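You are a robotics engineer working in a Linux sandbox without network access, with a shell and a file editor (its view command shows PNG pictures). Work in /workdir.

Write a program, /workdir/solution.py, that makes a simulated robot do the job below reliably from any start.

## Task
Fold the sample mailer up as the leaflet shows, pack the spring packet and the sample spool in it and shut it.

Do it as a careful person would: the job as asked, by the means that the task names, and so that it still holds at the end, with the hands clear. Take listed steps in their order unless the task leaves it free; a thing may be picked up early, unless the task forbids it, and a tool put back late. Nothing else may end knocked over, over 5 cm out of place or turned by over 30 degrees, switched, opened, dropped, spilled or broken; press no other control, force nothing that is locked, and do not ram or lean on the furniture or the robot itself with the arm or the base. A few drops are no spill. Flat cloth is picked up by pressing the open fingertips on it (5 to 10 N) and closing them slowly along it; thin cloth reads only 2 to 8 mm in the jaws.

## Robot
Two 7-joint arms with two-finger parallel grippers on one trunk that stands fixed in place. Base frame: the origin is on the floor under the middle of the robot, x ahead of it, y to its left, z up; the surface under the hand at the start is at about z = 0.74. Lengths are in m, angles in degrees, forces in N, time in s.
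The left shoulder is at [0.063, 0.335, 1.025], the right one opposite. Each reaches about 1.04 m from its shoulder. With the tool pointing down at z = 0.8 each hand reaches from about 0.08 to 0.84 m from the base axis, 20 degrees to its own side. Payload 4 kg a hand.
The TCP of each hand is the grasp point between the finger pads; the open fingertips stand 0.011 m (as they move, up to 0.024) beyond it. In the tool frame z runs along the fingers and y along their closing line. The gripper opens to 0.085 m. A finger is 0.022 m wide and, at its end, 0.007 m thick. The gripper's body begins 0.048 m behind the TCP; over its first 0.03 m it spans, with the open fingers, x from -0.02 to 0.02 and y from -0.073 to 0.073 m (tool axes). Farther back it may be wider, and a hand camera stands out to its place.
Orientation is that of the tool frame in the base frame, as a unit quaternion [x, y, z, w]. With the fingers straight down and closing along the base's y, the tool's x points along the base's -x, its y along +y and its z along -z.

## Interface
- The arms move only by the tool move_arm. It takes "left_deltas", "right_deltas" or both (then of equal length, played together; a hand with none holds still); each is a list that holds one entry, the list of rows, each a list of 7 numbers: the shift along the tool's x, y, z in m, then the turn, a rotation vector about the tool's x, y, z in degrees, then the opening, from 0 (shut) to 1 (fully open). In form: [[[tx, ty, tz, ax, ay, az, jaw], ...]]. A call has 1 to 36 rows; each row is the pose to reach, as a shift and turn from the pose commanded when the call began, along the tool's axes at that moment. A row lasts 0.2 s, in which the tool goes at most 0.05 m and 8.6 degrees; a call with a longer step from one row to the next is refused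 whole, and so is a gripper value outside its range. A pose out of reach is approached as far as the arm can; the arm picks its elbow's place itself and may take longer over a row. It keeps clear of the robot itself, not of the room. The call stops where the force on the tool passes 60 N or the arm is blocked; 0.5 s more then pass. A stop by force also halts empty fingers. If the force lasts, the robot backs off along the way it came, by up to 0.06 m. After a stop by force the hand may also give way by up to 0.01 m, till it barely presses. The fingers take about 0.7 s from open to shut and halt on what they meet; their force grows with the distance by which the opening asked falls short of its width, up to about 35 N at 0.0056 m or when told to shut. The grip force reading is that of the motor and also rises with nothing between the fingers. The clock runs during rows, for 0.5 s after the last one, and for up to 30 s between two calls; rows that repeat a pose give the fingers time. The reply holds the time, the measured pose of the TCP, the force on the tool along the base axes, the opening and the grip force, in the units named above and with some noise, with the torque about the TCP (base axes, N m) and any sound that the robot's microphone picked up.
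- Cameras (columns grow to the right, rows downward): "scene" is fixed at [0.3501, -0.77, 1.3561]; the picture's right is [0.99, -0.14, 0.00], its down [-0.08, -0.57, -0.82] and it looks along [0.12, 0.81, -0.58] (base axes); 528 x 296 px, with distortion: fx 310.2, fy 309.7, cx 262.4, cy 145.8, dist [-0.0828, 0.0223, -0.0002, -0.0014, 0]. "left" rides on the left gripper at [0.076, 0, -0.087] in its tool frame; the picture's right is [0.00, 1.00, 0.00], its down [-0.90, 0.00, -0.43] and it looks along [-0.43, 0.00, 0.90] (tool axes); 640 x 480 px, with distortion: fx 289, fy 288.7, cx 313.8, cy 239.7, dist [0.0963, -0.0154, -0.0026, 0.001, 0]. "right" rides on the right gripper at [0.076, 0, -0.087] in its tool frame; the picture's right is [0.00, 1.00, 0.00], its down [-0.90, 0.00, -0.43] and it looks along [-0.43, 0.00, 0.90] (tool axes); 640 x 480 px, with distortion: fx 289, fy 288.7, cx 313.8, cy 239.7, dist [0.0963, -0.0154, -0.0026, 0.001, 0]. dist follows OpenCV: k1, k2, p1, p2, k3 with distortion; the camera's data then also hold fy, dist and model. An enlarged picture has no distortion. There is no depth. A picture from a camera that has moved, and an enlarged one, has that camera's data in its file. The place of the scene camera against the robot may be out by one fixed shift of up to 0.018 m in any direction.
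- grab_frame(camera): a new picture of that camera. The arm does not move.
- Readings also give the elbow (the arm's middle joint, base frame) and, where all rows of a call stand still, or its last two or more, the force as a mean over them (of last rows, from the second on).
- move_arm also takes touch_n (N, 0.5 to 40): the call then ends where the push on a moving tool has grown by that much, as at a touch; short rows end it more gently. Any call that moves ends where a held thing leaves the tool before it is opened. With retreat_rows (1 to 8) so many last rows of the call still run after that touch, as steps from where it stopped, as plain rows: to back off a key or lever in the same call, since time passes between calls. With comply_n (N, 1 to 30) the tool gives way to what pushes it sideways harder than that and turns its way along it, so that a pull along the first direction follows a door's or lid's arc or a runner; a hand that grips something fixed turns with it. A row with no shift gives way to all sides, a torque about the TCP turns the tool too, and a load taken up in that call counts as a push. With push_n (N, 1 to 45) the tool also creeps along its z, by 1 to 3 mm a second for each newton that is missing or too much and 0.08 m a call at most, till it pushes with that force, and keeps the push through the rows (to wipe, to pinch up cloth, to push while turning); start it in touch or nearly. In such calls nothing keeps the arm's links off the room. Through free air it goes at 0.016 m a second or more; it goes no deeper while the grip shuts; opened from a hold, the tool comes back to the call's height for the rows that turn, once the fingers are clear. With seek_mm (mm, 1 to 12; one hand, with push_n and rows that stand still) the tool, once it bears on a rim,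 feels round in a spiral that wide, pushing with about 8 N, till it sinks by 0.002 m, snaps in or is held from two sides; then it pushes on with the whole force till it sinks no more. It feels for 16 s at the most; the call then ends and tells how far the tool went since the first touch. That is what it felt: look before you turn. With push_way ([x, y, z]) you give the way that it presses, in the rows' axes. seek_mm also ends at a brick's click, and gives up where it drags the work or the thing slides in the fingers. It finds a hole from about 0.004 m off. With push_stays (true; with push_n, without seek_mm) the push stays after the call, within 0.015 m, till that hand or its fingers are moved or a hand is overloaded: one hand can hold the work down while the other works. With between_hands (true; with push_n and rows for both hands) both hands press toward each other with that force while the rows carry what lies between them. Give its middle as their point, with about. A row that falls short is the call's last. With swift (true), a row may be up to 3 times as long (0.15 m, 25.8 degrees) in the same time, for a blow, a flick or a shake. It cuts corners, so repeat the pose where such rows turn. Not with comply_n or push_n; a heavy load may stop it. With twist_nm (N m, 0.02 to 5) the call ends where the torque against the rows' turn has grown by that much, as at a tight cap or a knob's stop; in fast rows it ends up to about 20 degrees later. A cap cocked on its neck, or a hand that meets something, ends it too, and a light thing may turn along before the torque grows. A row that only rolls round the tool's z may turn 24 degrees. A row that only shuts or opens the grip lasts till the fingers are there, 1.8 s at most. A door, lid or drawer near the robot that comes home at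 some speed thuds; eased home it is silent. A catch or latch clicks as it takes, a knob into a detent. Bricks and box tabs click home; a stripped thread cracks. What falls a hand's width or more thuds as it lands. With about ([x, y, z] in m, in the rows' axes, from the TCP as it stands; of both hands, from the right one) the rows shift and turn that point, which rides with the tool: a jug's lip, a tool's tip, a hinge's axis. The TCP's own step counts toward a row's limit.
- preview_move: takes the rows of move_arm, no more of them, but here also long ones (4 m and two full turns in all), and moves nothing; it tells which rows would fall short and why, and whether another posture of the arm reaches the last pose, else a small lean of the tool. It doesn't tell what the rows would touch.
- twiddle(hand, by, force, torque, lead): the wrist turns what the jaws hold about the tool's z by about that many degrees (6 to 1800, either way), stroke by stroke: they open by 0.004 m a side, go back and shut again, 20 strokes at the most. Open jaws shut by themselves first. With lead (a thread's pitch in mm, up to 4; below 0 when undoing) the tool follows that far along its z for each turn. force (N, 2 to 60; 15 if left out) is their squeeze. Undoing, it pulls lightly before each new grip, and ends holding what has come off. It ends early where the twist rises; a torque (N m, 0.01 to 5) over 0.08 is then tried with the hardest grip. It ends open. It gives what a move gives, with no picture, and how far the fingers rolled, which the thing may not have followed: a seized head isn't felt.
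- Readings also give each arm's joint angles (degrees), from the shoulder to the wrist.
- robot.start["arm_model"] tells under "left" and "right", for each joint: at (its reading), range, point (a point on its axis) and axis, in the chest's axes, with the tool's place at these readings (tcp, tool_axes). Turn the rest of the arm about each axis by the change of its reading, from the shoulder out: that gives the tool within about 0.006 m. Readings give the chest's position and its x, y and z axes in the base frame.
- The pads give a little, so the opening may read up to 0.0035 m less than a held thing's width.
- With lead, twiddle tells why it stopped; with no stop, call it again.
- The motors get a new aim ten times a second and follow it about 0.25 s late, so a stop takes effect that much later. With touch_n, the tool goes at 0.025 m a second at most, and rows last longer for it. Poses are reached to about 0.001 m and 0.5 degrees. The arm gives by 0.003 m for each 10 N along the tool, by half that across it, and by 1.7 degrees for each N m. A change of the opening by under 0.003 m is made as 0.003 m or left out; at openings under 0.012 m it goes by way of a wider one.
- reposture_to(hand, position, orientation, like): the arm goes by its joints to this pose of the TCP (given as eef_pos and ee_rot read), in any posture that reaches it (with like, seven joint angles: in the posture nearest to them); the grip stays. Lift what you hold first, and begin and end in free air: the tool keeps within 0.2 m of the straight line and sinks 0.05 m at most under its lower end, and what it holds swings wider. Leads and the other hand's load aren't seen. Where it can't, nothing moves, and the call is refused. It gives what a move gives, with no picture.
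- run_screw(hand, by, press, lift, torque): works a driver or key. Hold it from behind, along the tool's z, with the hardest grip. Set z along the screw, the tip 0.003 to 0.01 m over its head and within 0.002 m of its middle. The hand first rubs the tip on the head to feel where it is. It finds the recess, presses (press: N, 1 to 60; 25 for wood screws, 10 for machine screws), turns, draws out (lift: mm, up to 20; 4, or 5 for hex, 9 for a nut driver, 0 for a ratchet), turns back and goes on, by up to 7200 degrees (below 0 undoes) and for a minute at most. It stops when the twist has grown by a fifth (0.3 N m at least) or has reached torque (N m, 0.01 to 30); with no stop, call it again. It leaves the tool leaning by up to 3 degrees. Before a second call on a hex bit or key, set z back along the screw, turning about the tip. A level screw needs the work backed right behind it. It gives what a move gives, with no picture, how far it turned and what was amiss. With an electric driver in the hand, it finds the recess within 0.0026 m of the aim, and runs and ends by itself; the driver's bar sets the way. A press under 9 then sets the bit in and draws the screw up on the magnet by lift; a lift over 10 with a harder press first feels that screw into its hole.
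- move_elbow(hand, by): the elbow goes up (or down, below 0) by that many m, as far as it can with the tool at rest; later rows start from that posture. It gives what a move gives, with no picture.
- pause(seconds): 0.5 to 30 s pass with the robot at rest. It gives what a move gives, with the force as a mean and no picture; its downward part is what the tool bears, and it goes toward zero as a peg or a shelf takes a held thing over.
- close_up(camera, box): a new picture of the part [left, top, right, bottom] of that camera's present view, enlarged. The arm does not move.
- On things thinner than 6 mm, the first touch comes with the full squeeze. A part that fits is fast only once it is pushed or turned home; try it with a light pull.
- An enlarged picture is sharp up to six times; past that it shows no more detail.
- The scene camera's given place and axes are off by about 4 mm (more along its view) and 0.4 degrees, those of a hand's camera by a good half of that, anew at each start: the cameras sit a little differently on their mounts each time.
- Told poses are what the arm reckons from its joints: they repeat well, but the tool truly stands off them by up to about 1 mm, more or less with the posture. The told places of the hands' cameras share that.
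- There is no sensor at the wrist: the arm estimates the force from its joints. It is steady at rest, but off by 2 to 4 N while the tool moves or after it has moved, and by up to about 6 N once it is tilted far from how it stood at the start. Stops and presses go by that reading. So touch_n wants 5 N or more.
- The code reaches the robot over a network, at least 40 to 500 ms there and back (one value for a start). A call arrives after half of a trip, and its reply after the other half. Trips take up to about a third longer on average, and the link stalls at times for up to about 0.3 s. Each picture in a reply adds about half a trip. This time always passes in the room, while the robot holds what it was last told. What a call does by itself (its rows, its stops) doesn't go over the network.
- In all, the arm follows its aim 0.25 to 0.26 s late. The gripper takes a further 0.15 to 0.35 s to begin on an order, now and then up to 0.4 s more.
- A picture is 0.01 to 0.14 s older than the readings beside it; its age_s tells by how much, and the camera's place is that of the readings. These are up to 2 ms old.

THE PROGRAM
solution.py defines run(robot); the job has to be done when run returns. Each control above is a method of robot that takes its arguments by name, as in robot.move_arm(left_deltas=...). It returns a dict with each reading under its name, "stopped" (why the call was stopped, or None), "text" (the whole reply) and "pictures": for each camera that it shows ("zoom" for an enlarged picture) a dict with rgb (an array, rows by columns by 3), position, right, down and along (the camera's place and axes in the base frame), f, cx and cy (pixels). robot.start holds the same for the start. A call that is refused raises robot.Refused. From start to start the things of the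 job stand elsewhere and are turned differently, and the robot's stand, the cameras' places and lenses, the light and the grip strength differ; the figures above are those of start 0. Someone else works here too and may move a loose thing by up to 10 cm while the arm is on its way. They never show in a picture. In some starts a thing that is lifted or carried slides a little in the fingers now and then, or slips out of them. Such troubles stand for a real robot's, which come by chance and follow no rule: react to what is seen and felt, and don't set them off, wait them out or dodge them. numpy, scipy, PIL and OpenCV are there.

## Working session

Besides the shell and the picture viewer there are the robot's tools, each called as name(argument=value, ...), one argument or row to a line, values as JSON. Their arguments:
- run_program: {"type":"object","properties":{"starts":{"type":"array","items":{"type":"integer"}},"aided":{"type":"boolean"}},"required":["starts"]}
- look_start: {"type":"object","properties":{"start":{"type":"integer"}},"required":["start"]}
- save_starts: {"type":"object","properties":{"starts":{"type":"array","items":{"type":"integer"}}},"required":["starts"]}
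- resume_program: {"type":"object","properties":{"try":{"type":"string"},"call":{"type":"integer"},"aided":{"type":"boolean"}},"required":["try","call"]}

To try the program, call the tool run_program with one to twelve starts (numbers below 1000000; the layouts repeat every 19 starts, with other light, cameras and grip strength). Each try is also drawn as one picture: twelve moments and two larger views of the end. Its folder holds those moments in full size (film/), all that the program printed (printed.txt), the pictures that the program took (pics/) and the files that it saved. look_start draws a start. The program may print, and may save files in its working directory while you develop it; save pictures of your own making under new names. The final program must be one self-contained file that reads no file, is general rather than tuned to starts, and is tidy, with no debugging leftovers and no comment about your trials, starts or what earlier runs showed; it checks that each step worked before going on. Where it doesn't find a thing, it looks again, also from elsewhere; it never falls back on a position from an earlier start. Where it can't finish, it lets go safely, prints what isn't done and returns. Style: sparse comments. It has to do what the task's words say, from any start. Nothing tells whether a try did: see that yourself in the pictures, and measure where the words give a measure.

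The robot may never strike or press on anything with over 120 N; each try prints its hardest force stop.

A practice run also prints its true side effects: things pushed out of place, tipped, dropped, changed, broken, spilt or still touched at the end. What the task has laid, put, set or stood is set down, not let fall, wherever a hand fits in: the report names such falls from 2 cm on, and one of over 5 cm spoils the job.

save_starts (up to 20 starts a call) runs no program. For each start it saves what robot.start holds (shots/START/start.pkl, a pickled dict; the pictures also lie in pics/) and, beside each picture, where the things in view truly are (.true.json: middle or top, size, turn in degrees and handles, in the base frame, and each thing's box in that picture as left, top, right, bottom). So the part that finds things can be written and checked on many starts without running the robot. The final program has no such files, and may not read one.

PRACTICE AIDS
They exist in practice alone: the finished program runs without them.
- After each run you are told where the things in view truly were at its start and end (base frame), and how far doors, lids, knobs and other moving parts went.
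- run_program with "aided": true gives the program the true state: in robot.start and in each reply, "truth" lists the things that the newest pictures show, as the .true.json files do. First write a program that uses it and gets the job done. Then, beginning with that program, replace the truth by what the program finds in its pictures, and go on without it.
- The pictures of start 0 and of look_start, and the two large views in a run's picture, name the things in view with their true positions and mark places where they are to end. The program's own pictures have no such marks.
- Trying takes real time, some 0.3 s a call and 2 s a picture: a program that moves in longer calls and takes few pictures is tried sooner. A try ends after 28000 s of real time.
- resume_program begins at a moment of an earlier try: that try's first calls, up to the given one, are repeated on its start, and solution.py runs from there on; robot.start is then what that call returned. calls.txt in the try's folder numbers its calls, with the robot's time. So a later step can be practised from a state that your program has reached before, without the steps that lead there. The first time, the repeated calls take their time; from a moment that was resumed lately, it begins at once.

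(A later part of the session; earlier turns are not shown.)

```bash
cd /workdir/dev; cat model.py fake.py sim.py; cat t4.py
```

```text
"""Own offline model of the mailer and two floating grippers (from measurements)."""
import numpy as np, mujoco
T = 1.4
def rectp(x0, x1, y0, y1): return [(x0, y0), (x1, y0), (x1, y1), (x0, y1)]
def mir(P, sx=1, sy=1): return [(x * sx, y * sy) for x, y in P]
EAR = [(90, 60), (139, 60), (142, 63), (142, 101), (118, 115), (90, 117)]
WING = [(82, 121), (100, 125.5), (118, 141.5), (135, 168), (135, 202), (82, 221)]
TUCK = [(-77, 229.2), (77, 229.2), (77, 266), (72, 280), (58, 286), (-58, 286), (-72, 280), (-77, 266)]
PANELS = {'base': (None, (0, 0), None, [rectp(-93.3, 93.3, -56.5, 56.5)]),
          'F': ('base', (0, -56.5), (-1, 0), [rectp(-90, -10, -119.5, -56.5), rectp(10, 90, -119.5, -56.5), rectp(-10, 10, -110, -56.5)]),
          'B': ('base', (0, 56.5), (1, 0), [rectp(-90, 90, 56.5, 119.5)]),
          'L': ('B', (0, 119.5), (1, 0), [rectp(-82, 82, 119.5, 229.2)]),
          'K': ('L', (0, 229.2), (1, 0), [TUCK])}
for n, s in (('l', -1), ('r', 1)):
    PANELS[n + 'fe'] = ('F', (90 * s, -88), (0, -s), [mir(EAR, s, -1)])
    PANELS[n + 'be'] = ('B', (90 * s, 88), (0, -s), [mir(EAR, s)])
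    PANELS[n + 'O'] = ('base', (93.3 * s, 0), (0, -s), [mir(rectp(93.3, 156.3, -57.5, 57.5), s)])
    PANELS[n + 'T'] = (n + 'O', (156.3 * s, 0), (0, -s), [mir(rectp(156.3, 163.2, -53.5, 53.5), s)])
    PANELS[n + 'I'] = (n + 'T', (163.2 * s, 0), (0, -s), [mir(rectp(163.2, 223.5, -52.3, 52.3), s)])
    PANELS[n + 'W'] = ('L', (82 * s, 170), (0, -s), [mir(WING, s)])

def build(edge=0.3, mu_table=0.4, mu_pad=0.75, mu_card=0.35, kh=1600):
    meshes = []
    def mesh(V):
        V = np.array(V, float); lo, hi = V.min(0), V.max(0)
        if len(V) == 8 and ((V == lo) | (V == hi)).all():
            return 'type="box" pos="%f %f %f" size="%f %f %f"' % (*((lo + hi) / 2000), *((hi - lo) / 2000))
        meshes.append('<mesh name="m%d" vertex="%s"/>' % (len(meshes), ' '.join('%.5f' % (v / 1000) for v in np.ravel(V))))
        return 'type="mesh" mesh="m%d"' % (len(meshes) - 1)
    def panel(n):
        par, o, ax, polys = PANELS[n]
        po = PANELS[par][1] if par else (0, 0)
        s = f'<body name="{n}" pos="{(o[0]-po[0])/1000} {(o[1]-po[1])/1000} 0">'
        s += f'<joint name="{n}" axis="{ax[0]} {ax[1]} 0" range="-60 179" armature="1e-4" damping="0.01" stiffness="1"/>' if par else '<freejoint name="base"/>'
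        for P in polys:
            s += f'<geom {mesh([(x-o[0], y-o[1], z) for x, y in P for z in (-T, T)])} density="220" friction="{mu_card}"/>'
        return s + ''.join(panel(k) for k, v in PANELS.items() if v[0] == n) + '</body>'
    def prism(P, w): return mesh([(x, y, z) for y, z in P for x in (-w, w)])
    def hand(h):
        G = f'priority="1" friction="{mu_pad}"'
        s = f'<body name="{h}" gravcomp="1">' + ''.join(f'<joint name="{h}{i}" type="slide" axis="{a}" stiffness="{kh}" damping="{kh*0.08}"/>' for i, a in enumerate(('1 0 0', '0 1 0', '0 0 1')))
        s += f'<joint name="{h}3" type="ball" stiffness="34" damping="2.7"/><inertial pos="0 0 0" mass="1.5" diaginertia=".02 .02 .02"/>'
        s += f'<geom name="{h}_palm" {mesh([(x,y,z-138.4) for x,y,z in [(a*b[0],c*b[1],b[2]) for a in (-1,1) for c in (-1,1) for b in ((20,20,75),(30,42,55),(37,25,30),(25,37,30))]])} {G}/>'
        s += f'<geom name="{h}_body" {mesh([(38*np.cos(a),38*np.sin(a),z) for a in np.arange(12)*np.pi/6 for z in (-100,-140)])} {G}/>'
        s += f'<geom name="{h}_wrist" {mesh([(46*np.cos(a),46*np.sin(a),z) for a in np.arange(12)*np.pi/6 for z in (-140,-360)])} {G}/>'
        for n, (x0, x1, y, z0, z1) in dict(box=(-56, -33, 17, -122, -85), cam=(60, 97, 20, -118, -80), vis=(35, 80, 45, -170, -135)).items():
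            s += f'<geom name="{h}_{n}" {mesh([(x,v,z) for x in (x0,x1) for v in (-y,y) for z in (z0,z1)])} {G}/>'
        for f, q in (('a', '1 0 0 0'), ('b', '0 0 0 1')):
            n = h + '_' + f
            s += f'''<body pos="0 0 -0.1384" quat="{q}"><body pos="0 0.0306 0.0549" gravcomp="1"><joint name="{n}" axis="1 0 0" range="0 48" armature="0.005" damping="0.25"/>
            <geom name="{n}_driver" {prism([(-5,-6),(-5,8),(36,3),(36,-10)],9)} mass=".01" {G}/>
            <body name="{n}c" pos="0 0.0315 -0.0041" gravcomp="1"><joint axis="1 0 0" range="-0.2 0" armature="0.001" solimplimit="0.95 0.99 0.001" solreflimit="0.005 1"/>
            <geom name="{n}_coupler" {prism([(-6,-4),(6,-5),(12,50),(6,54),(0,50),(-9,15)],12)} mass=".015" {G}/></body></body>
            <body pos="0 0.0132 0.0609" gravcomp="1"><joint axis="1 0 0" range="-17 48" armature="0.001" stiffness="0.05" springref="150" damping="0.00125"/>
            <geom name="{n}_link" {prism([(-7,0),(0,-7),(43,42),(42,49),(35,50)],19.5)} mass=".02" {G}/>
            <body name="{n}f" pos="0 0.055 0.0375" gravcomp="1"><joint axis="1 0 0" pos="0 -0.018 0.0065" range="-50 50" armature="0.001"/>
            <geom name="{n}_finger" {prism([(-24,3),(2,-6),(6,-2),(5,4),(-12.5,42),(-15,45),(-19,45),(-24,10)] if HULL else [(-24,3),(2,-6),(6,-2),(5,4),(-12.5,14),(-24,12)],7.5 if HULL else 13.5)} mass=".013" {G}/>
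            <geom name="{n}_back" {prism([(-19,10),(-12.5,10),(-12.5,41),(-15,45),(-19,45)],7.5)} mass=".003" {G}/>
            <geom name="{n}_pad" {prism(rectp(-25.5,-18.5,13.5,51),11)} mass=".004" {G}/><site name="{n}" pos="0 -0.0255 0.04"/></body></body></body>'''
        return (s + '</body>').replace('<geom ', '<geom contype="%d" conaffinity="%d" ' % ((2, 5) if h == 'left' else (4, 3)))
    body = panel('base') + hand('left') + hand('right')
    body += f'<body name="packet"><freejoint name="packet"/><geom {mesh([(x,y,z) for x in (-35,35) for y in (-21,21) for z in (-9,9)])} mass=".025" friction=".5"/></body>'
    body += f'<body name="spool"><freejoint name="spool"/><geom {mesh([(26*np.cos(a),26*np.sin(a),z) for a in np.arange(20)*np.pi/10 for z in (-9,9)])} mass=".025" friction=".5"/></body>'
    E = 'solimp="0.95 0.99 0.001" solref="0.005 1"'
    eq = ''.join(f'<connect anchor="0 0 0" body1="{h}_{f}f" body2="{h}_{f}c" {E}/>' for h in ('left', 'right') for f in 'ab') + ''.join(f'<joint joint1="{h}_a" joint2="{h}_b" {E}/>' for h in ('left', 'right'))
    eq += ''.join(f'<connect name="{n}lock" anchor="{s*0.0603} 0 0" body1="{n}I" body2="base" active="false" solref="0.02 1"/>' for n, s in (('l', -1), ('r', 1)))
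    act = ''.join(f'<position name="{h}" joint="{h}_a" kp="60" forcerange="-3.8 3.8"/>' for h in ('left', 'right'))
    xml = f'''<mujoco><option timestep="0.002" integrator="implicitfast" cone="elliptic" impratio="10"/>
    <default><geom solref="0.004 1" solimp="0.98 0.995 0.0005"/></default><asset>{''.join(meshes)}</asset>
    <worldbody><geom name="table" type="box" pos="{edge+0.4} 0 0.72" size="0.4 0.7 0.02" friction="{mu_table}"/>{body}</worldbody>
    <contact><exclude body1="lO" body2="lI"/><exclude body1="rO" body2="rI"/></contact>
    <equality>{eq}</equality><actuator>{act}</actuator></mujoco>'''
    return mujoco.MjModel.from_xml_string(xml)
HULL = True
"""Stand-in for the robot interface on top of my own model."""
import numpy as np, mujoco, pickle, json, glob, cv2, copy
from scipy.spatial.transform import Rotation as Rot
import model, draw
HANDS = ('left', 'right')
LONG = {'F':'front wall','B':'back wall','lfe':'left front ear','rfe':'right front ear','lbe':'left back ear','rbe':'right back ear','lO':'left outer wall','lT':'left wall top','lI':'left inner wall','rO':'right outer wall','rT':'right wall top','rI':'right inner wall','L':'lid','lW':'left lid wing','rW':'right lid wing','K':'tuck flap'}
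def jaw_angle(gap): return np.arcsin(0.037 / 0.0575) - np.arcsin((0.037 - (0.0854 - gap) / 2) / 0.0575)
class Fake:
    class Refused(Exception): pass
    def __init__(self, box=(0.45, 0, -90), edge=0.3, ratio=0.55, stiff=1.0, packet=(0.45, -0.42, 0), spool=(0.45, 0.42, 0), **kw):
        self.m = m = model.build(edge, **kw); self.d = d = mujoco.MjData(m); self.edge = edge; self.ratio = ratio
        self.names = list(LONG); self.jid = np.array([m.joint(n).id for n in self.names]); self.qa = m.jnt_qposadr[self.jid]
        L = dict(F=180, B=180, fe=57, be=57, O=113, T=107, I=107, L=164, W=100, K=154)
        self.tq = np.array([L.get(n) or L[n[1:]] for n in self.names]) / 180 * 0.2 * stiff
        self.hi = np.zeros(16); self.lo = np.zeros(16); self.rest = np.zeros(16)
        for n, (x, y, a), z in (('base', box, 0.7414), ('packet', packet, 0.749), ('spool', spool, 0.749)):
            d.joint(n).qpos[:] = [x, y, z, np.cos(np.radians(a) / 2), 0, 0, np.sin(np.radians(a) / 2)]
        self.cmd = {}; self.jaw = {}
        for h, y in (('left', 0.36), ('right', -0.36)): self.put(h, np.array([0.45, y, 1.05]), np.diag([1., -1, -1]), 1)
        self.frames = []; self.F = draw.faces(m); self.touched = {}; self.peak = 0; self.sound = []; self.rows = []
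        self.step(0.2); self.start = self.reply()
    def put(self, h, p, R, j):
        a = self.m.joint(h + '0').qposadr[0]; self.d.qpos[a:a + 7] = self.m.qpos_spring[a:a + 7] = [*p, *np.roll(Rot.from_matrix(R).as_quat(), 1)]
        self.cmd[h] = (p, R, j); self.jaw[h] = j
    def bend(self, **kw):
        for n, top in kw.items():
            i = self.names.index(n); self.hi[i] = top; self.rest[i] = self.ratio * (top - 10); self.d.qpos[self.qa[i]] = np.radians(self.rest[i])
    def creases(self):
        m, d = self.m, self.d; a = np.degrees(d.qpos[self.qa])
        self.hi = np.maximum(self.hi, a); self.lo = np.minimum(self.lo, a)
        self.rest = self.ratio * (np.maximum(self.hi - 10, 0) + np.minimum(self.lo + 10, 0))
        top = np.maximum(self.hi, -self.lo)
        m.jnt_stiffness[self.jid] = self.tq * np.interp(top, [15, 35, 180], [1.6, 1, 1.2]) / np.radians(np.maximum(top - self.ratio * np.maximum(top - 10, 0), 12))
        m.qpos_spring[self.qa] = np.radians(self.rest)
        for n, s in (('l', -1), ('r', 1)):
            e = m.equality(n + 'lock').id
            if not d.eq_active[e] and a[self.names.index(n + 'I')] > 45:
                b = d.body(n + 'I'); p = self.local(b.xpos + b.xmat.reshape(3, 3) @ [s * 0.0603, 0, 0])
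                if 83.5 < s * p[0] < 90 and p[2] < 7:
                    m.eq_data[e, 3:6] = [s * 0.0864, 0, 0.0027]; d.eq_active[e] = 1; self.sound.append('click')
    def local(self, p):
        b = self.d.body('base'); return (p - b.xpos) @ b.xmat.reshape(3, 3) * 1000 + [0, 0, 1.4]
    def force(self, h):
        a = self.m.joint(h + '0').dofadr[0]; return self.d.qfrc_constraint[a:a + 3].copy()
    def contacts(self, least=0.3):
        m, d = self.m, self.d; out = {}; f = np.zeros(6)
        for i in range(d.ncon):
            mujoco.mj_contactForce(m, d, i, f)
            if f[0] > 0.05:
                c = d.contact[i]; k = tuple(sorted(m.geom(g).name or m.body(m.geom_bodyid[g]).name for g in c.geom))
                out[k] = (out.get(k, (0,))[0] + f[0], c.pos.copy())
        return {k: v for k, v in out.items() if v[0] > least}
    def step(self, t, to={}, stop=None):
        m, d = self.m, self.d; n = max(1, round(t / 0.02)); fr = {h: self.cmd[h] for h in to}; path = {}
        for h, (p, R, j) in to.items():
            u = np.arange(1, n + 1)[:, None] / n; r0 = Rot.from_matrix(fr[h][1])
            path[h] = np.c_[fr[h][0] + (p - fr[h][0]) * u, np.roll((r0 * Rot.from_rotvec((r0.inv() * Rot.from_matrix(R)).as_rotvec() * u)).as_quat(), 1, 1)]
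            self.cmd[h] = (p, R, j)
        for k in range(n):
            for i, h in enumerate(HANDS):
                if h in path: a = m.joint(h + '0').qposadr[0]; m.qpos_spring[a:a + 7] = path[h][k]
                self.jaw[h] += np.clip(self.cmd[h][2] - self.jaw[h], -0.03, 0.03)
                d.ctrl[i] = jaw_angle(self.jaw[h] * 0.085 if self.jaw[h] > 1e-4 else -0.0056)
            self.creases(); mujoco.mj_step(m, d, 10)
        for k, (f, _) in self.contacts().items():
            if any(x[:4] in ('left', 'righ') for x in k): self.touched[k] = max(self.touched.get(k, 0), f)
        self.peak = max(self.peak, *(np.linalg.norm(self.force(h)) for h in HANDS))
    def move_arm(self, left_deltas=None, right_deltas=None, touch_n=None, **kw):
        rows = {h: np.array(v[0], float) for h, v in zip(HANDS, (left_deltas, right_deltas)) if v}; base = dict(self.cmd); stopped = None
        for v in rows.values():
            w = np.vstack([np.zeros(7), v]); r = Rot.from_rotvec(w[:, 3:6], degrees=True)
            if len(v) > 36 or np.linalg.norm(np.diff(w[:, :3], axis=0), axis=1).max() > 0.05 or np.degrees((r[:-1].inv() * r[1:]).magnitude().max()) > 8.6 or v[:, 6].min() < 0 or v[:, 6].max() > 1: raise self.Refused('row')
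        f0 = {h: self.force(h) for h in HANDS}
        for k in range(len(next(iter(rows.values())))):
            to = {h: (base[h][0] + base[h][1] @ v[k, :3], base[h][1] @ Rot.from_rotvec(v[k, 3:6], degrees=True).as_matrix(), v[k, 6]) for h, v in rows.items()}
            self.step(0.2, to); self.rows.append((len(self.frames), to))
            if self.every and len(self.rows) % self.every == 0: self.snap('.', quiet=True)
            if any(np.linalg.norm(self.force(h)) > 60 for h in HANDS): stopped = 'force'
            if touch_n and any(np.linalg.norm(self.force(h) - f0[h]) > touch_n for h in rows): stopped = 'touch'
            if stopped:
                for h in HANDS: self.cmd[h] = (self.d.body(h).xpos.copy(), self.d.body(h).xmat.reshape(3, 3).copy(), self.cmd[h][2])
                break
        self.step(0.6); return self.reply(stopped)
    every = 0
    def pause(self, seconds): self.step(min(seconds, 1)); return self.reply()
    def grab_frame(self, camera): return self.reply()
    def angles(self): return dict(zip(self.names, np.degrees(self.d.qpos[self.qa])))
    def reply(self, stopped=None):
        d = self.d; r = dict(time=round(d.time, 1), stopped=stopped, text='sound: ' + ' '.join(self.sound) if self.sound else ''); self.sound = []
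        for h in HANDS:
            r[h + '_eef_pos'] = d.body(h).xpos.copy(); r[h + '_ee_rot'] = np.roll(d.body(h).xquat, -1); r[h + '_wrist_force'] = self.force(h).round(1).tolist()
            r[h + '_finger_gap'] = float(np.linalg.norm(d.site(h + '_a').xpos - d.site(h + '_b').xpos))
        r['truth'] = [dict(name='sample mailer ' + LONG[n], now=a) for n, a in self.angles().items()]
        for n, b in (('sample mailer', 'base'), ('spring packet', 'packet'), ('sample spool', 'spool')):
            R = d.body(b).xmat; r['truth'].append(dict(name=n, centre=d.body(b).xpos.round(4).tolist(), yaw=round(float(np.degrees(np.arctan2(R[3], R[0]))), 1), tilt=round(float(np.degrees(np.arccos(min(R[8], 1)))))))
        return r
    def snap(self, tag, quiet=False):
        c = self.contacts(); self.frames.append((tag, self.d.geom_xpos.copy(), self.d.geom_xmat.copy(), self.d.body('base').xpos.copy(), [p for k, (f, p) in c.items() if 'table' not in k]))
        if quiet: return
        sh = lambda k: '/'.join(k).replace('left_', 'L.').replace('right_', 'R.')
        print('      now', ' '.join(f'{sh(k)}:{f:.0f}' for k, (f, _) in c.items() if f > 0.5 and ('table' not in k or '_' in k[0])), '| was', ' '.join(f'{sh(k)}:{f:.0f}' for k, f in self.touched.items() if f > 1.5 * c.get(k, (0,))[0] + 1))
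        self.touched = {}
    def film(self, out, views=((200, 30),), pick=None, cols=4, span=0.36, off=(0, 0, 0.05), W=400, H=330):
        ims = []
        for tag, xp, xm, c, marks in (self.frames if pick is None else [self.frames[i] for i in pick]):
            for az, el in views:
                im = draw.draw(self.m, xp, xm, self.F, c + off, az, el, span, W, H, marks, self.edge); cv2.putText(im, tag, (4, 14), 0, 0.5, (0, 0, 0), 1, cv2.LINE_AA); im[:, -1] = im[-1] = 0; ims.append(im)
        ims += [ims[0] * 0] * (-len(ims) % cols)
        cv2.imwrite(out, np.vstack([np.hstack(ims[i:i + cols]) for i in range(0, len(ims), cols)]))
    def save(self, f):
        d = self.d; pickle.dump((d.qpos, d.eq_active, self.m.eq_data, self.m.qpos_spring, self.hi, self.lo, self.cmd, self.jaw), open(f, 'wb'))
    def load(self, f):
        d = self.d; d.qpos[:], d.eq_active[:], self.m.eq_data[:], self.m.qpos_spring[:], self.hi, self.lo, self.cmd, self.jaw = pickle.load(open(f, 'rb'))
        self.step(0.1); self.start = self.reply()
import sys, pickle, time, mujoco
from fake import Fake
exec(open('p_arms.py').read()); exec(open('p_fold.py').read())
np.set_printoptions(precision=1, suppress=True, linewidth=200)
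def unit(v): v=np.asarray(v,float); return v/np.linalg.norm(v)
exec(open('kin.py').read())
ST = pickle.load(open('../shots/1/start.pkl','rb'))
KIN = {h: Kin(ST['arm_model'][h], np.array(ST['chest position'])) for h in ('left','right')}
def segdist(a,b,c,d):
    u=np.linspace(0,1,12)[:,None]; return np.linalg.norm((a+(b-a)*u)[:,None]-(c+(d-c)*u)[None],axis=2).min()
class Sim(Folder):
    quiet = False
    def __init__(self, load=None, err=(0,0,0), **kw):
        self.r = r = Fake(**{'box':(0.46,0,-90),**kw}); self.err = np.array(err,float)
        if load: r.load(f'/tmp/{load}.pkl')
        super().__init__(Arms(r)); self.look(); self.k = 0; self.gapmin = 999
        self.q = {h: np.array(ST[h+'_joint angles'])*[1,1,1,1,1,1,0] for h in KIN}
        if load: self.arms.at, self.arms.aim, self.q = pickle.load(open(f'/tmp/{load}.arm','rb'))
        G = {h:[g for g in range(r.m.ngeom) if r.m.geom(g).name.startswith(h)] for h in KIN}; step = r.step
        def st(*a):
            step(*a)
            if not self.quiet:
                x=r.d.geom_xpos; rb=r.m.geom_rbound
                for i in G['left']:
                    for j in G['right']:
                        if np.linalg.norm(x[i]-x[j])-rb[i]-rb[j] < min(0.05,self.gapmin/1000): self.gapmin=min(self.gapmin,1000*mujoco.mj_geomDistance(r.m,r.d,i,j,0.2,None) or 999)
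        r.step = st
    def keep(self, f):
        self.r.save(f'/tmp/{f}.pkl'); pickle.dump((self.arms.at,self.arms.aim,self.q),open(f'/tmp/{f}.arm','wb'))
    def true_place(self):
        b = self.r.d.body('base'); return np.array([-b.xpos[1]*1000, b.xpos[0]*1000, wrap(np.degrees(np.arctan2(b.xmat[3], b.xmat[0]))+90)])
    def look(self, *a, **k): self.place = self.true_place() + self.err
    def note(self, tag):
        r = self.r
        if self.quiet: r.snap(tag, True); return
        bad = {}; arm = 999
        for _, to in r.rows[self.k:]:
            for h,(p,R,j) in to.items():
                self.q[h], e = KIN[h].ik(p,R,self.q[h]); mg = np.minimum(self.q[h]-KIN[h].lim[:,0],KIN[h].lim[:,1]-self.q[h])
                if e>0.5 or mg.min()<6: bad[h]=(round(e),self.q[h].round().astype(int).tolist())
            P=[KIN[h].fk(self.q[h])[3] for h in KIN]; arm=min(arm,1000*segdist(P[0][3],P[0][5],P[1][3],P[1][5])-95)
        self.k = len(r.rows)
        print(f'{tag} t={r.d.time:.0f}', ' '.join(f'{k}={v:.0f}' for k,v in r.angles().items() if abs(v)>1), 'off',self.true_place()-self.place+self.err, 'tilt %.0f'%np.degrees(np.arccos(min(1,r.d.body('base').xmat[8]))), f'peak {r.peak:.0f} hands {self.gapmin:.0f} arms {arm:.0f}', 'LOCK'*int(r.d.eq_active[-2:].sum()), bad or '')
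        r.peak=0; self.gapmin=999; r.snap(tag)
exec(open('sim.py').read())
S=Sim('raised'); S.side=LEFT
S.go(other=[way(-10,-5,90,180,(-15,0),40),way(-150,-20,110,90,(-40,0),58)])
S.square_walls(); S.roll(); S.keep('one')
S.r.film('/tmp/f.png',views=((170,25),),span=0.33,off=(0,0.0,0.06),cols=3,W=420,H=280)
```

```bash
cd /workdir; ls runs/022_start0 runs/022_start0/film runs/021_start0; cat runs/022_start0/printed.txt | cut -c1-260; cat runs/021_start0/printed.txt | cut -c1-260; cat shots/0/pics/000_scene.true.json | head -150
```

```text
runs/021_start0:
calls.txt
film
film.png
pics
printed.txt
solution.py

runs/022_start0:
calls.txt
film
film.png
printed.txt
solution.py

runs/022_start0/film:
00_205s.png
01_205s.png
02_217s.png
03_217s.png
04_217s.png
05_217s.png
06_229s.png
07_229s.png
08_229s.png
09_229s.png
10_232s.png
11_232s.png
squeeze t=210 F=91 B=87 lfe=90 rfe=92 lbe=90 rbe=94 lO=90 lT=56 lI=123 off [0. 0. 0.] tilt 0 FL 3 -4 12 FR -1 1 19 | qL 3 50 -44 98 44 50 112 qR -44 93 -53 100 -29 43 141 gaps 9.2 15.6
clamp t=212 F=92 lfe=89 rfe=92 lbe=90 rbe=94 lO=87 lT=35 lI=98 off [-0.1 -0.   0.1] tilt 0 FL 2 2 0 FR 0 2 18 | qL -51 96 -76 110 42 30 157 qR -44 93 -53 100 -29 42 142 gaps 33.7 15.6
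press t=214 F=92 lfe=89 rfe=92 lbe=90 rbe=94 lO=86 lT=38 lI=91 off [-0.1 -0.   0.1] tilt 0 FL 1 -1 9 FR -1 2 18 | qL -51 97 -76 110 42 30 158 qR -44 93 -53 100 -29 42 142 gaps 33.7 15.6
press t=215 F=92 lfe=89 rfe=92 lbe=90 rbe=94 lO=85 lT=44 lI=85 off [-0.1 -0.   0.1] tilt 0 FL 0 -1 20 FR -1 2 18 | qL -52 99 -77 110 45 32 156 qR -44 93 -53 100 -29 42 141 gaps 34.8 15.6
press t=217 F=92 lfe=89 rfe=92 lbe=90 rbe=94 lO=84 lT=57 lI=73 off [-0.1 -0.   0.1] tilt 0 FL -2 -2 28 FR -1 2 18 | qL -52 99 -77 109 45 32 157 qR -44 93 -53 100 -29 42 141 gaps 36.3 15.6
press t=219 F=92 lfe=89 rfe=92 lbe=90 rbe=94 lO=83 lT=65 lI=60 off [-0.1 -0.   0.1] tilt 0 FL -4 -3 38 FR -1 2 18 | qL -52 100 -77 109 45 32 157 qR -44 93 -53 100 -29 42 141 gaps 37.6 15.6
r45 t=221 F=91 lfe=89 rfe=93 lbe=89 rbe=94 lO=87 lT=70 lI=73 off [-0.1 -0.   0.1] tilt 0 FL -1 0 17 FR -1 2 19 | qL -40 74 -69 113 47 25 137 qR -44 93 -53 100 -29 42 141 gaps 26.4 15.6
r20 t=222 F=91 lfe=90 rfe=93 lbe=89 rbe=94 lO=89 lT=72 lI=91 off [-0.1 -0.   0.1] tilt 0 FL 0 1 8 FR -1 2 19 | qL -18 54 -57 108 46 35 120 qR -44 93 -53 100 -29 42 141 gaps 17.6 15.6
   ! 224.0 stopped in row 3 (left hand): the held thing left the tool; the commanded pose is now the measured one
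r0 t=225 F=89 B=84 lfe=90 rfe=93 lbe=90 rbe=94 lO=90 lT=59 lI=114 rO=1 off [-1.6  0.   0.1] tilt 1 FL -1 0 0 FR 0 0 2 | qL 2 51 -48 98 46 53 111 qR -44 93 -53 100 -29 43 141 gaps 13.2 15.2
r0 t=226 F=89 B=84 lfe=90 rfe=94 lbe=90 rbe=96 lO=90 lT=57 lI=117 off [0.4 0.  0.1] tilt 0 FL 0 2 2 FR 0 0 2 | qL 2 52 -47 98 47 52 110 qR -44 93 -53 100 -29 42 141 gaps 13.2 15.6
g10 t=228 F=89 B=84 lfe=90 rfe=94 lbe=90 rbe=96 lO=90 lT=59 lI=119 off [ 0.4  0.2 -0.1] tilt 0 FL 3 -3 1 FR -1 1 2 | qL 2 52 -46 98 47 52 110 qR -44 93 -53 100 -29 42 141 gaps 9.9 15.6
g0 t=229 F=89 B=84 lfe=90 rfe=94 lbe=90 rbe=96 lO=90 lT=60 lI=120 off [ 0.4  0.4 -0.1] tilt 0 FL 4 -1 7 FR -1 1 2 | qL 2 52 -46 98 47 52 110 qR -44 93 -53 100 -29 42 141 gaps 9.2 15.6
open t=232 F=89 B=84 lfe=90 rfe=94 lbe=89 rbe=96 lO=89 lT=56 lI=111 off [ 0.4  0.4 -0.1] tilt 0 FL 4 -1 1 FR -1 1 2 | qL 2 52 -46 98 47 51 110 qR -44 93 -53 100 -29 42 141 gaps 30.4 15.6
squeeze t=209 F=91 B=87 lfe=90 rfe=92 lbe=90 rbe=94 lO=90 lT=56 lI=123 rT=1 off [0. 0. 0.] tilt 0 FL 2 -5 16 FR -1 1 19 | qL 3 50 -44 98 44 50 112 qR -44 93 -53 100 -29 43 141 gaps 9.2 15.6
pull t=211 F=91 B=87 lfe=90 rfe=92 lbe=90 rbe=94 lO=90 lT=58 lI=121 rT=1 off [0. 0. 0.] tilt 0 FL 0 -7 28 FR -1 1 19 | qL 3 50 -44 98 44 50 112 qR -44 93 -53 100 -29 43 141 gaps 9.2 15.6
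pull t=213 F=91 B=87 lfe=90 rfe=92 lbe=90 rbe=94 lO=90 lT=59 lI=120 rT=1 off [ 0.2  0.  -0. ] tilt 0 FL -3 -10 40 FR -1 1 18 | qL 3 50 -44 98 44 50 112 qR -44 93 -53 100 -29 43 141 gaps 9.2 15.6
pull t=214 F=91 B=87 lfe=90 rfe=92 lbe=90 rbe=94 lO=90 lT=61 lI=119 rT=1 off [ 0.2  0.  -0. ] tilt 0 FL -5 -12 52 FR -1 2 18 | qL 4 50 -44 98 44 50 112 qR -44 93 -53 100 -29 43 141 gaps 9.2 15.6
open t=217 F=91 B=87 lfe=90 rfe=92 lbe=90 rbe=94 lO=90 lT=52 lI=118 rT=1 off [ 0.2  0.  -0. ] tilt 0 FL 4 -2 0 FR -1 0 19 | qL 4 52 -42 99 45 48 111 qR -44 93 -53 100 -29 42 142 gaps 30.4 15.6
up t=219 lfe=89 rfe=93 lbe=90 rbe=94 lO=87 lT=42 lI=95 rT=1 L=-1 off [-0.2 -0.2  0.1] tilt 0 FL 1 0 0 FR -1 0 19 | qL 1 46 -48 96 39 57 116 qR -44 93 -53 100 -29 42 142 gaps 30.4 15.6
free t=220 lfe=89 rfe=90 lbe=90 rbe=92 lO=51 lT=32 lI=75 rT=1 off [ 0.8 -0.2 -0. ] tilt 0 FL 2 0 0 FR 0 1 -3 | qL 1 46 -48 96 39 57 116 qR -44 90 -53 102 -29 40 140 gaps 30.4 15.6
{"time_s": 0.0, "things": [{"name": "sample mailer", "centre": [0.497, 0.06, 0.741], "size": [0.186, 0.113, 0.003], "yaw": 152.0, "tilt": 0, "foot_top_z": [0.74, 0.743], "box": [238, 140, 301, 170]}, {"name": "spring packet", "centre": [0.429, -0.32, 0.749], "size": [0.07, 0.042, 0.018], "yaw": 64.0, "tilt": 0, "foot_top_z": [0.74, 0.758], "box": [255, 235, 281, 267]}, {"name": "sample mailer inside", "top": [0.495, 0.056, 0.743], "size": [0.142, 0.086], "yaw": 152.0}, {"name": "sample spool", "centre": [0.4, 0.337, 0.749], "size": [0.052, 0.052, 0.018], "yaw": -89.0, "tilt": 0, "foot_top_z": [0.74, 0.758], "box": [228, 109, 241, 119]}, {"name": "sample mailer left lid wing", "centre": [0.509, -0.144, 0.741], "handles": [[0.524, -0.165, 0.741]], "moves": "turns", "axis": [-0.46, -0.89, 0.0], "pivot": [0.49, -0.131, 0.741], "now": 0.0, "shut_open":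 [90.0, 0.0], "box": [274, 183, 298, 207]}, {"name": "sample mailer right front ear", "centre": [0.435, 0.19, 0.741], "handles": [[0.416, 0.195, 0.741]], "moves": "turns", "axis": [0.46, 0.89, 0.0], "pivot": [0.459, 0.18, 0.741], "now": -0.0, "shut_open": [90.0, 0.0], "box": [238, 130, 257, 140]}, {"name": "sample mailer left back ear", "centre": [0.559, -0.07, 0.741], "handles": [[0.578, -0.076, 0.741]], "moves": "turns", "axis": [-0.46, -0.89, 0.0], "pivot": [0.536, -0.061, 0.741], "now": 0.0, "shut_open": [90.0, 0.0], "box": [287, 170, 308, 184]}, {"name": "sample mailer lid", "centre": [0.416, -0.095, 0.741], "moves": "turns", "axis": [-0.89, 0.46, 0.0], "pivot": [0.442, -0.046, 0.741], "now": -0.0, "shut_open": [90.0, 0.0], "box": [218, 170, 284, 208]}, {"name": "sample mailer front wall", "centre": [0.538, 0.138, 0.741], "moves": "turns", "axis": [0.89, -0.46, 0.0], "pivot": [0.523, 0.11, 0.741], "now": 0.0, "shut_open": [90.0, 0.0], "box": [252, 131, 305, 149]}, {"name": "sample mailer tuck flap", "centre": [0.378, -0.168, 0.741], "handles": [[0.368, -0.186, 0.741]], "moves": "turns", "axis": [-0.89, 0.46, 0.0], "pivot": [0.391, -0.143, 0.741], "now": -0.0, "shut_open": [90.0, 0.0], "box": [212, 194, 271, 222]}, {"name": "sample mailer back wall", "centre": [0.456, -0.018, 0.741], "moves": "turns", "axis": [-0.89, 0.46, 0.0], "pivot": [0.471, 0.01, 0.741], "now": -0.0, "shut_open": [90.0, 0.0], "box": [231, 158, 292, 184]}, {"name": "sample mailer left outer wall", "centre": [0.608, 0.002, 0.741], "moves": "turns", "axis": [-0.46, -0.89, 0.0], "pivot": [0.58, 0.017, 0.741], "now": -0.0, "shut_open": [90.0, 0.0], "box": [293, 150, 320, 175]}, {"name": "sample mailer left wall top", "centre": [0.639, -0.014, 0.741], "moves": "turns", "axis": [-0.46, -0.89, 0.0], "pivot":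 [0.636, -0.013, 0.741], "now": 0.0, "shut_open": [90.0, 0.0], "box": [313, 154, 321, 175]}, {"name": "sample mailer left inner wall", "centre": [0.669, -0.03, 0.741], "handles": [[0.69, -0.041, 0.741]], "moves": "turns", "axis": [-0.46, -0.89, 0.0], "pivot": [0.642, -0.016, 0.741], "now": 0.0, "shut_open": [90.0, 0.0], "box": [315, 155, 340, 178]}, {"name": "sample mailer right outer wall", "centre": [0.386, 0.118, 0.741], "moves": "turns", "axis": [0.46, 0.89, 0.0], "pivot": [0.414, 0.103, 0.741], "now": -0.0, "shut_open": [90.0, 0.0], "box": [220, 136, 250, 158]}, {"name": "sample mailer left front ear", "centre": [0.639, 0.083, 0.741], "handles": [[0.654, 0.071, 0.741]], "moves": "turns", "axis": [-0.46, -0.89, 0.0], "pivot": [0.618, 0.097, 0.741], "now": -0.0, "shut_open": [90.0, 0.0], "box": [301, 141, 319, 152]}]}
```

```bash
cd /workdir; cat runs/020_start0/printed.txt | cut -c1-260; cat runs/020_start0/calls.txt | tail -32
```

```text
start t=130 F=90 B=64 rfe=91 rbe=93 rT=1 off [0.  0.1 0. ] tilt 0 FL 0 -2 3 FR -1 -2 -1 | qL 61 41 33 104 -30 44 -102 qR -61 87 -55 113 -2 34 121 gaps 2.9 44.4
swapped t=145 F=90 B=62 rfe=91 rbe=92 rT=1 off [-1.  -0.3  0.1] tilt 0 FL 2 0 1 FR 2 -1 1 | qL -50 89 -62 81 0 55 110 qR 18 36 -5 119 -55 25 -61 gaps 44.4 2.9
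ear c t=150 F=90 B=86 rfe=91 lbe=167 rbe=92 off [-0.4 -0.2  0.4] tilt 0 FL 1 2 0 FR 1 0 1 | qL -42 92 -63 97 0 31 108 qR 18 36 -5 119 -55 25 -60 gaps 9.2 3.3
ear c t=158 F=90 B=63 lfe=168 rfe=91 lbe=91 rbe=92 rT=1 off [-0.7 -0.9  0.6] tilt 0 FL 3 5 0 FR 0 -2 1 | qL -50 93 -60 118 3 16 111 qR 18 36 -5 119 -55 26 -61 gaps 11.7 3.3
ears t=167 F=70 B=62 lfe=89 rfe=91 lbe=91 rbe=92 rT=1 off [-0.6  5.8  1.3] tilt 0 FL 3 -2 1 FR 11 -6 42 | qL -47 47 -50 114 7 36 91 qR 39 45 14 102 -44 34 -83 gaps 0.0 42.0
lifted t=175 F=70 B=62 lfe=89 rfe=91 lbe=91 rbe=92 lI=26 rT=1 off [ 0.   0.1 -0. ] tilt 0 FL 1 -1 -1 FR 12 -6 42 | qL -4 42 -21 111 27 32 53 qR 40 45 14 102 -44 34 -83 gaps 0.0 42.0
up t=182 F=70 B=62 lfe=93 rfe=91 lbe=93 rbe=92 lO=92 lT=9 lI=47 off [-0.2  0.2 -0.2] tilt 0 FL -1 1 0 FR 11 -5 41 | qL -28 57 -67 110 37 30 130 qR 40 45 14 102 -44 34 -84 gaps 0.0 42.0
rest t=184 F=70 B=62 lfe=89 rfe=91 lbe=91 rbe=92 lO=43 lT=1 lI=27 off [-0.2  0.2 -0.2] tilt 0 FL 2 3 0 FR 11 -5 42 | qL -48 64 -71 112 39 38 144 qR 40 45 14 102 -44 34 -84 gaps 0.0 42.0
   ! 185.7 stopped in row 3 (right hand): the held thing left the tool; the commanded pose is now the measured one
free t=189 lfe=89 rfe=91 lbe=91 rbe=92 lO=43 lT=1 lI=27 rT=1 off [-0.1 -0.5  0. ] tilt 0 FL 1 2 1 FR 0 -1 -1 | qL -48 64 -71 112 39 38 144 qR -19 37 -20 113 -44 43 39 gaps 0.0 57.2
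squared t=197 F=92 B=87 rfe=91 rbe=92 lO=43 lT=1 lI=27 rT=1 off [-0.1  0.2 -0.1] tilt 0 FL 2 2 1 FR 0 0 18 | qL -48 64 -71 112 39 38 144 qR -44 93 -53 100 -29 43 142 gaps 0.0 14.7
sq t=197 F=92 B=87 rfe=91 rbe=92 lO=43 lT=1 lI=27 rT=1 off [-0.1  0.2 -0.1] tilt 0 FL 2 2 1 FR 0 0 18 | qL -48 64 -71 112 39 38 144 qR -44 93 -53 100 -29 43 142 gaps 0.0 14.7
flat t=201 lfe=90 rfe=91 lbe=91 rbe=92 lO=90 lT=13 lI=55 rT=1 off [-0.1 -0.  -0. ] tilt 0 FL 0 2 2 FR 0 0 19 | qL -34 65 -66 112 41 25 135 qR -44 93 -53 100 -29 43 142 gaps 56.1 15.2
down t=202 F=92 lfe=90 rfe=91 lbe=91 rbe=92 lO=90 lT=12 lI=89 rT=1 off [-0.4  0.1 -0. ] tilt 0 FL 0 0 1 FR 0 1 19 | qL -20 54 -58 109 41 31 124 qR -44 93 -53 100 -29 43 142 gaps 44.0 15.2
down t=204 F=92 lfe=91 rfe=92 lbe=91 rbe=94 lO=90 lT=12 lI=119 rT=1 off [-0.4  0.1 -0. ] tilt 0 FL -1 -1 5 FR 0 1 19 | qL -5 50 -49 103 42 42 116 qR -44 93 -53 100 -29 42 142 gaps 37.2 15.6
down t=205 F=92 lfe=90 rfe=92 lbe=90 rbe=94 lO=90 lT=17 lI=139 rT=1 off [-0.2  0.1 -0.1] tilt 0 FL -2 -1 12 FR -1 1 19 | qL 4 50 -44 98 44 51 111 qR -44 93 -53 100 -29 42 141 gaps 22.0 15.6
shut t=208 F=92 lfe=90 rfe=92 lbe=90 rbe=94 lO=91 lT=42 lI=129 rT=1 off [-0.2  0.1 -0.1] tilt 0 FL 5 0 8 FR 0 1 19 | qL 4 50 -44 99 44 50 112 qR -44 93 -53 100 -29 43 141 gaps 13.2 15.6
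rolled t=208 F=92 lfe=90 rfe=92 lbe=90 rbe=94 lO=91 lT=43 lI=129 rT=1 off [-0.2  0.1 -0.1] tilt 0 FL 5 0 8 FR 0 1 19 | qL 4 50 -44 99 44 50 112 qR -44 93 -53 100 -29 43 141 gaps 13.2 15.6
26 101.3 s move_arm
27 106.2 s move_arm
28 111.6 s move_arm
29 119.1 s move_arm
30 121.4 s move_arm
31 127.2 s move_arm
32 129.9 s move_arm
33 129.9 s grab_frame
34 130.0 s close_up
35 137.7 s move_arm
36 144.6 s move_arm
37 150.2 s move_arm
38 152.8 s move_arm
39 158.5 s move_arm
40 161.0 s move_arm
41 165.1 s move_arm
42 167.3 s move_arm
43 167.4 s close_up
44 174.6 s move_arm
45 182.0 s move_arm
46 184.5 s move_arm
47 185.7 s move_arm
48 189.1 s move_arm
49 189.2 s close_up
50 197.0 s move_arm
51 197.1 s close_up
52 200.6 s move_arm
53 202.0 s move_arm
54 204.1 s move_arm
55 205.4 s move_arm
56 208.1 s move_arm
57 208.1 s close_up
```

View /workdir/runs/022_start0/film.png

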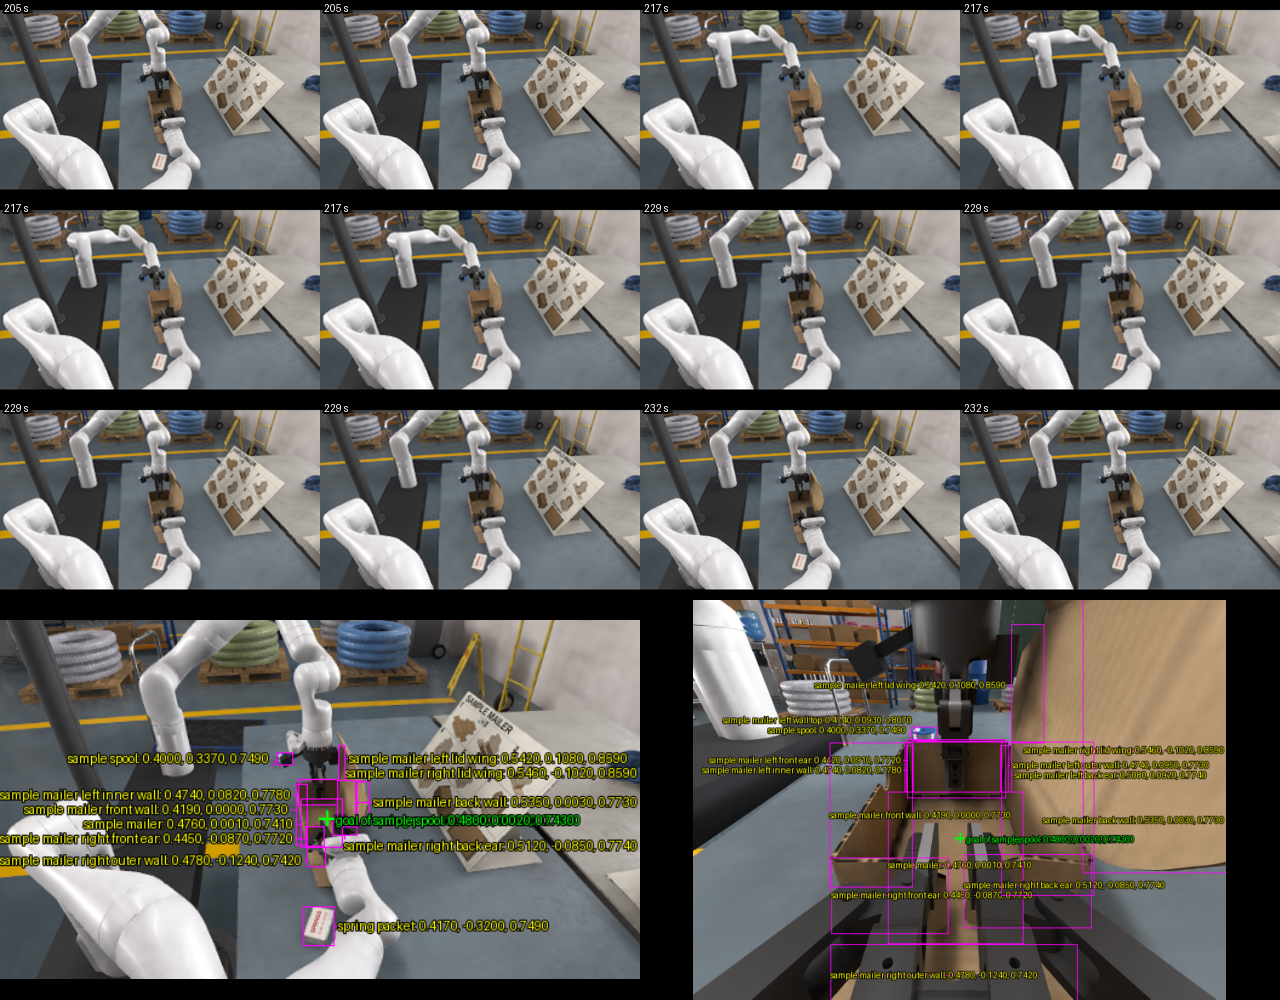

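```bash
cd /workdir/dev; cat t3.py; cat t2.py; ls /tmp/*.pkl; cat ed.py; cat last.sh
```

```text
exec(open('sim.py').read())
S=Sim('walls'); S.quiet=True; S.turn_box(); S.ears(); S.quiet=False
S.go(other=[way(-50, -56.5, 40, 180, (-25, 0), 50),way(-50, -56.5, 90, 180, (-25, 0), 50)]+S.press(-10, -5, 180, (-15, 0), 40, 26, drag=(4, -4)))
S.go([way(260,-20,70,180,(30,0))]); S.raise_side(); S.keep('raised')
exec(open('sim.py').read())
S=Sim(box=(0.43,0.045,180)); S.front_wall(); S.back_wall(); S.keep('walls'); S.r.film('/tmp/f.png',views=((195,15),),pick=[1,3,4,5],span=0.55,off=(0,-0.07,0.1),cols=4,W=380,H=300)
/tmp/ears.pkl
/tmp/one.pkl
/tmp/raised.pkl
/tmp/walls.pkl
"""usage: python3 ed.py file < text ; replaces (or appends) the methods/functions given in text"""
import sys,re
f=sys.argv[1]; s=open(f).read(); new=sys.stdin.read()
ind=re.match(r'\n*( *)',new).group(1)
blocks=re.split(r'\n\n+(?=%s(?:def |@|class ))'%ind,new.strip('\n'))
for b in blocks:
    name=re.search(r'(?:def|class) (\w+)',b).group(1)
    m=re.search(r'^(%s@\w+\n)?%s(def|class) %s\b.*\n((%s .*|)\n)*'%(ind,ind,name,ind),s+'\n',re.M)
    gap='\n\n' if ind else '\n\n\n'
    s=s[:m.start()]+b+gap+s[m.end():] if m else s.rstrip('\n')+gap+b+'\n'
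open(f,'w').write(s.rstrip('\n')+'\n')
#!/bin/bash
for d in $(ls -d /workdir/runs/* | tail -${1:-1}); do echo "== $d"; grep -v '^\.\.\.' $d/printed.txt | cut -c1-${2:-260}; done
```

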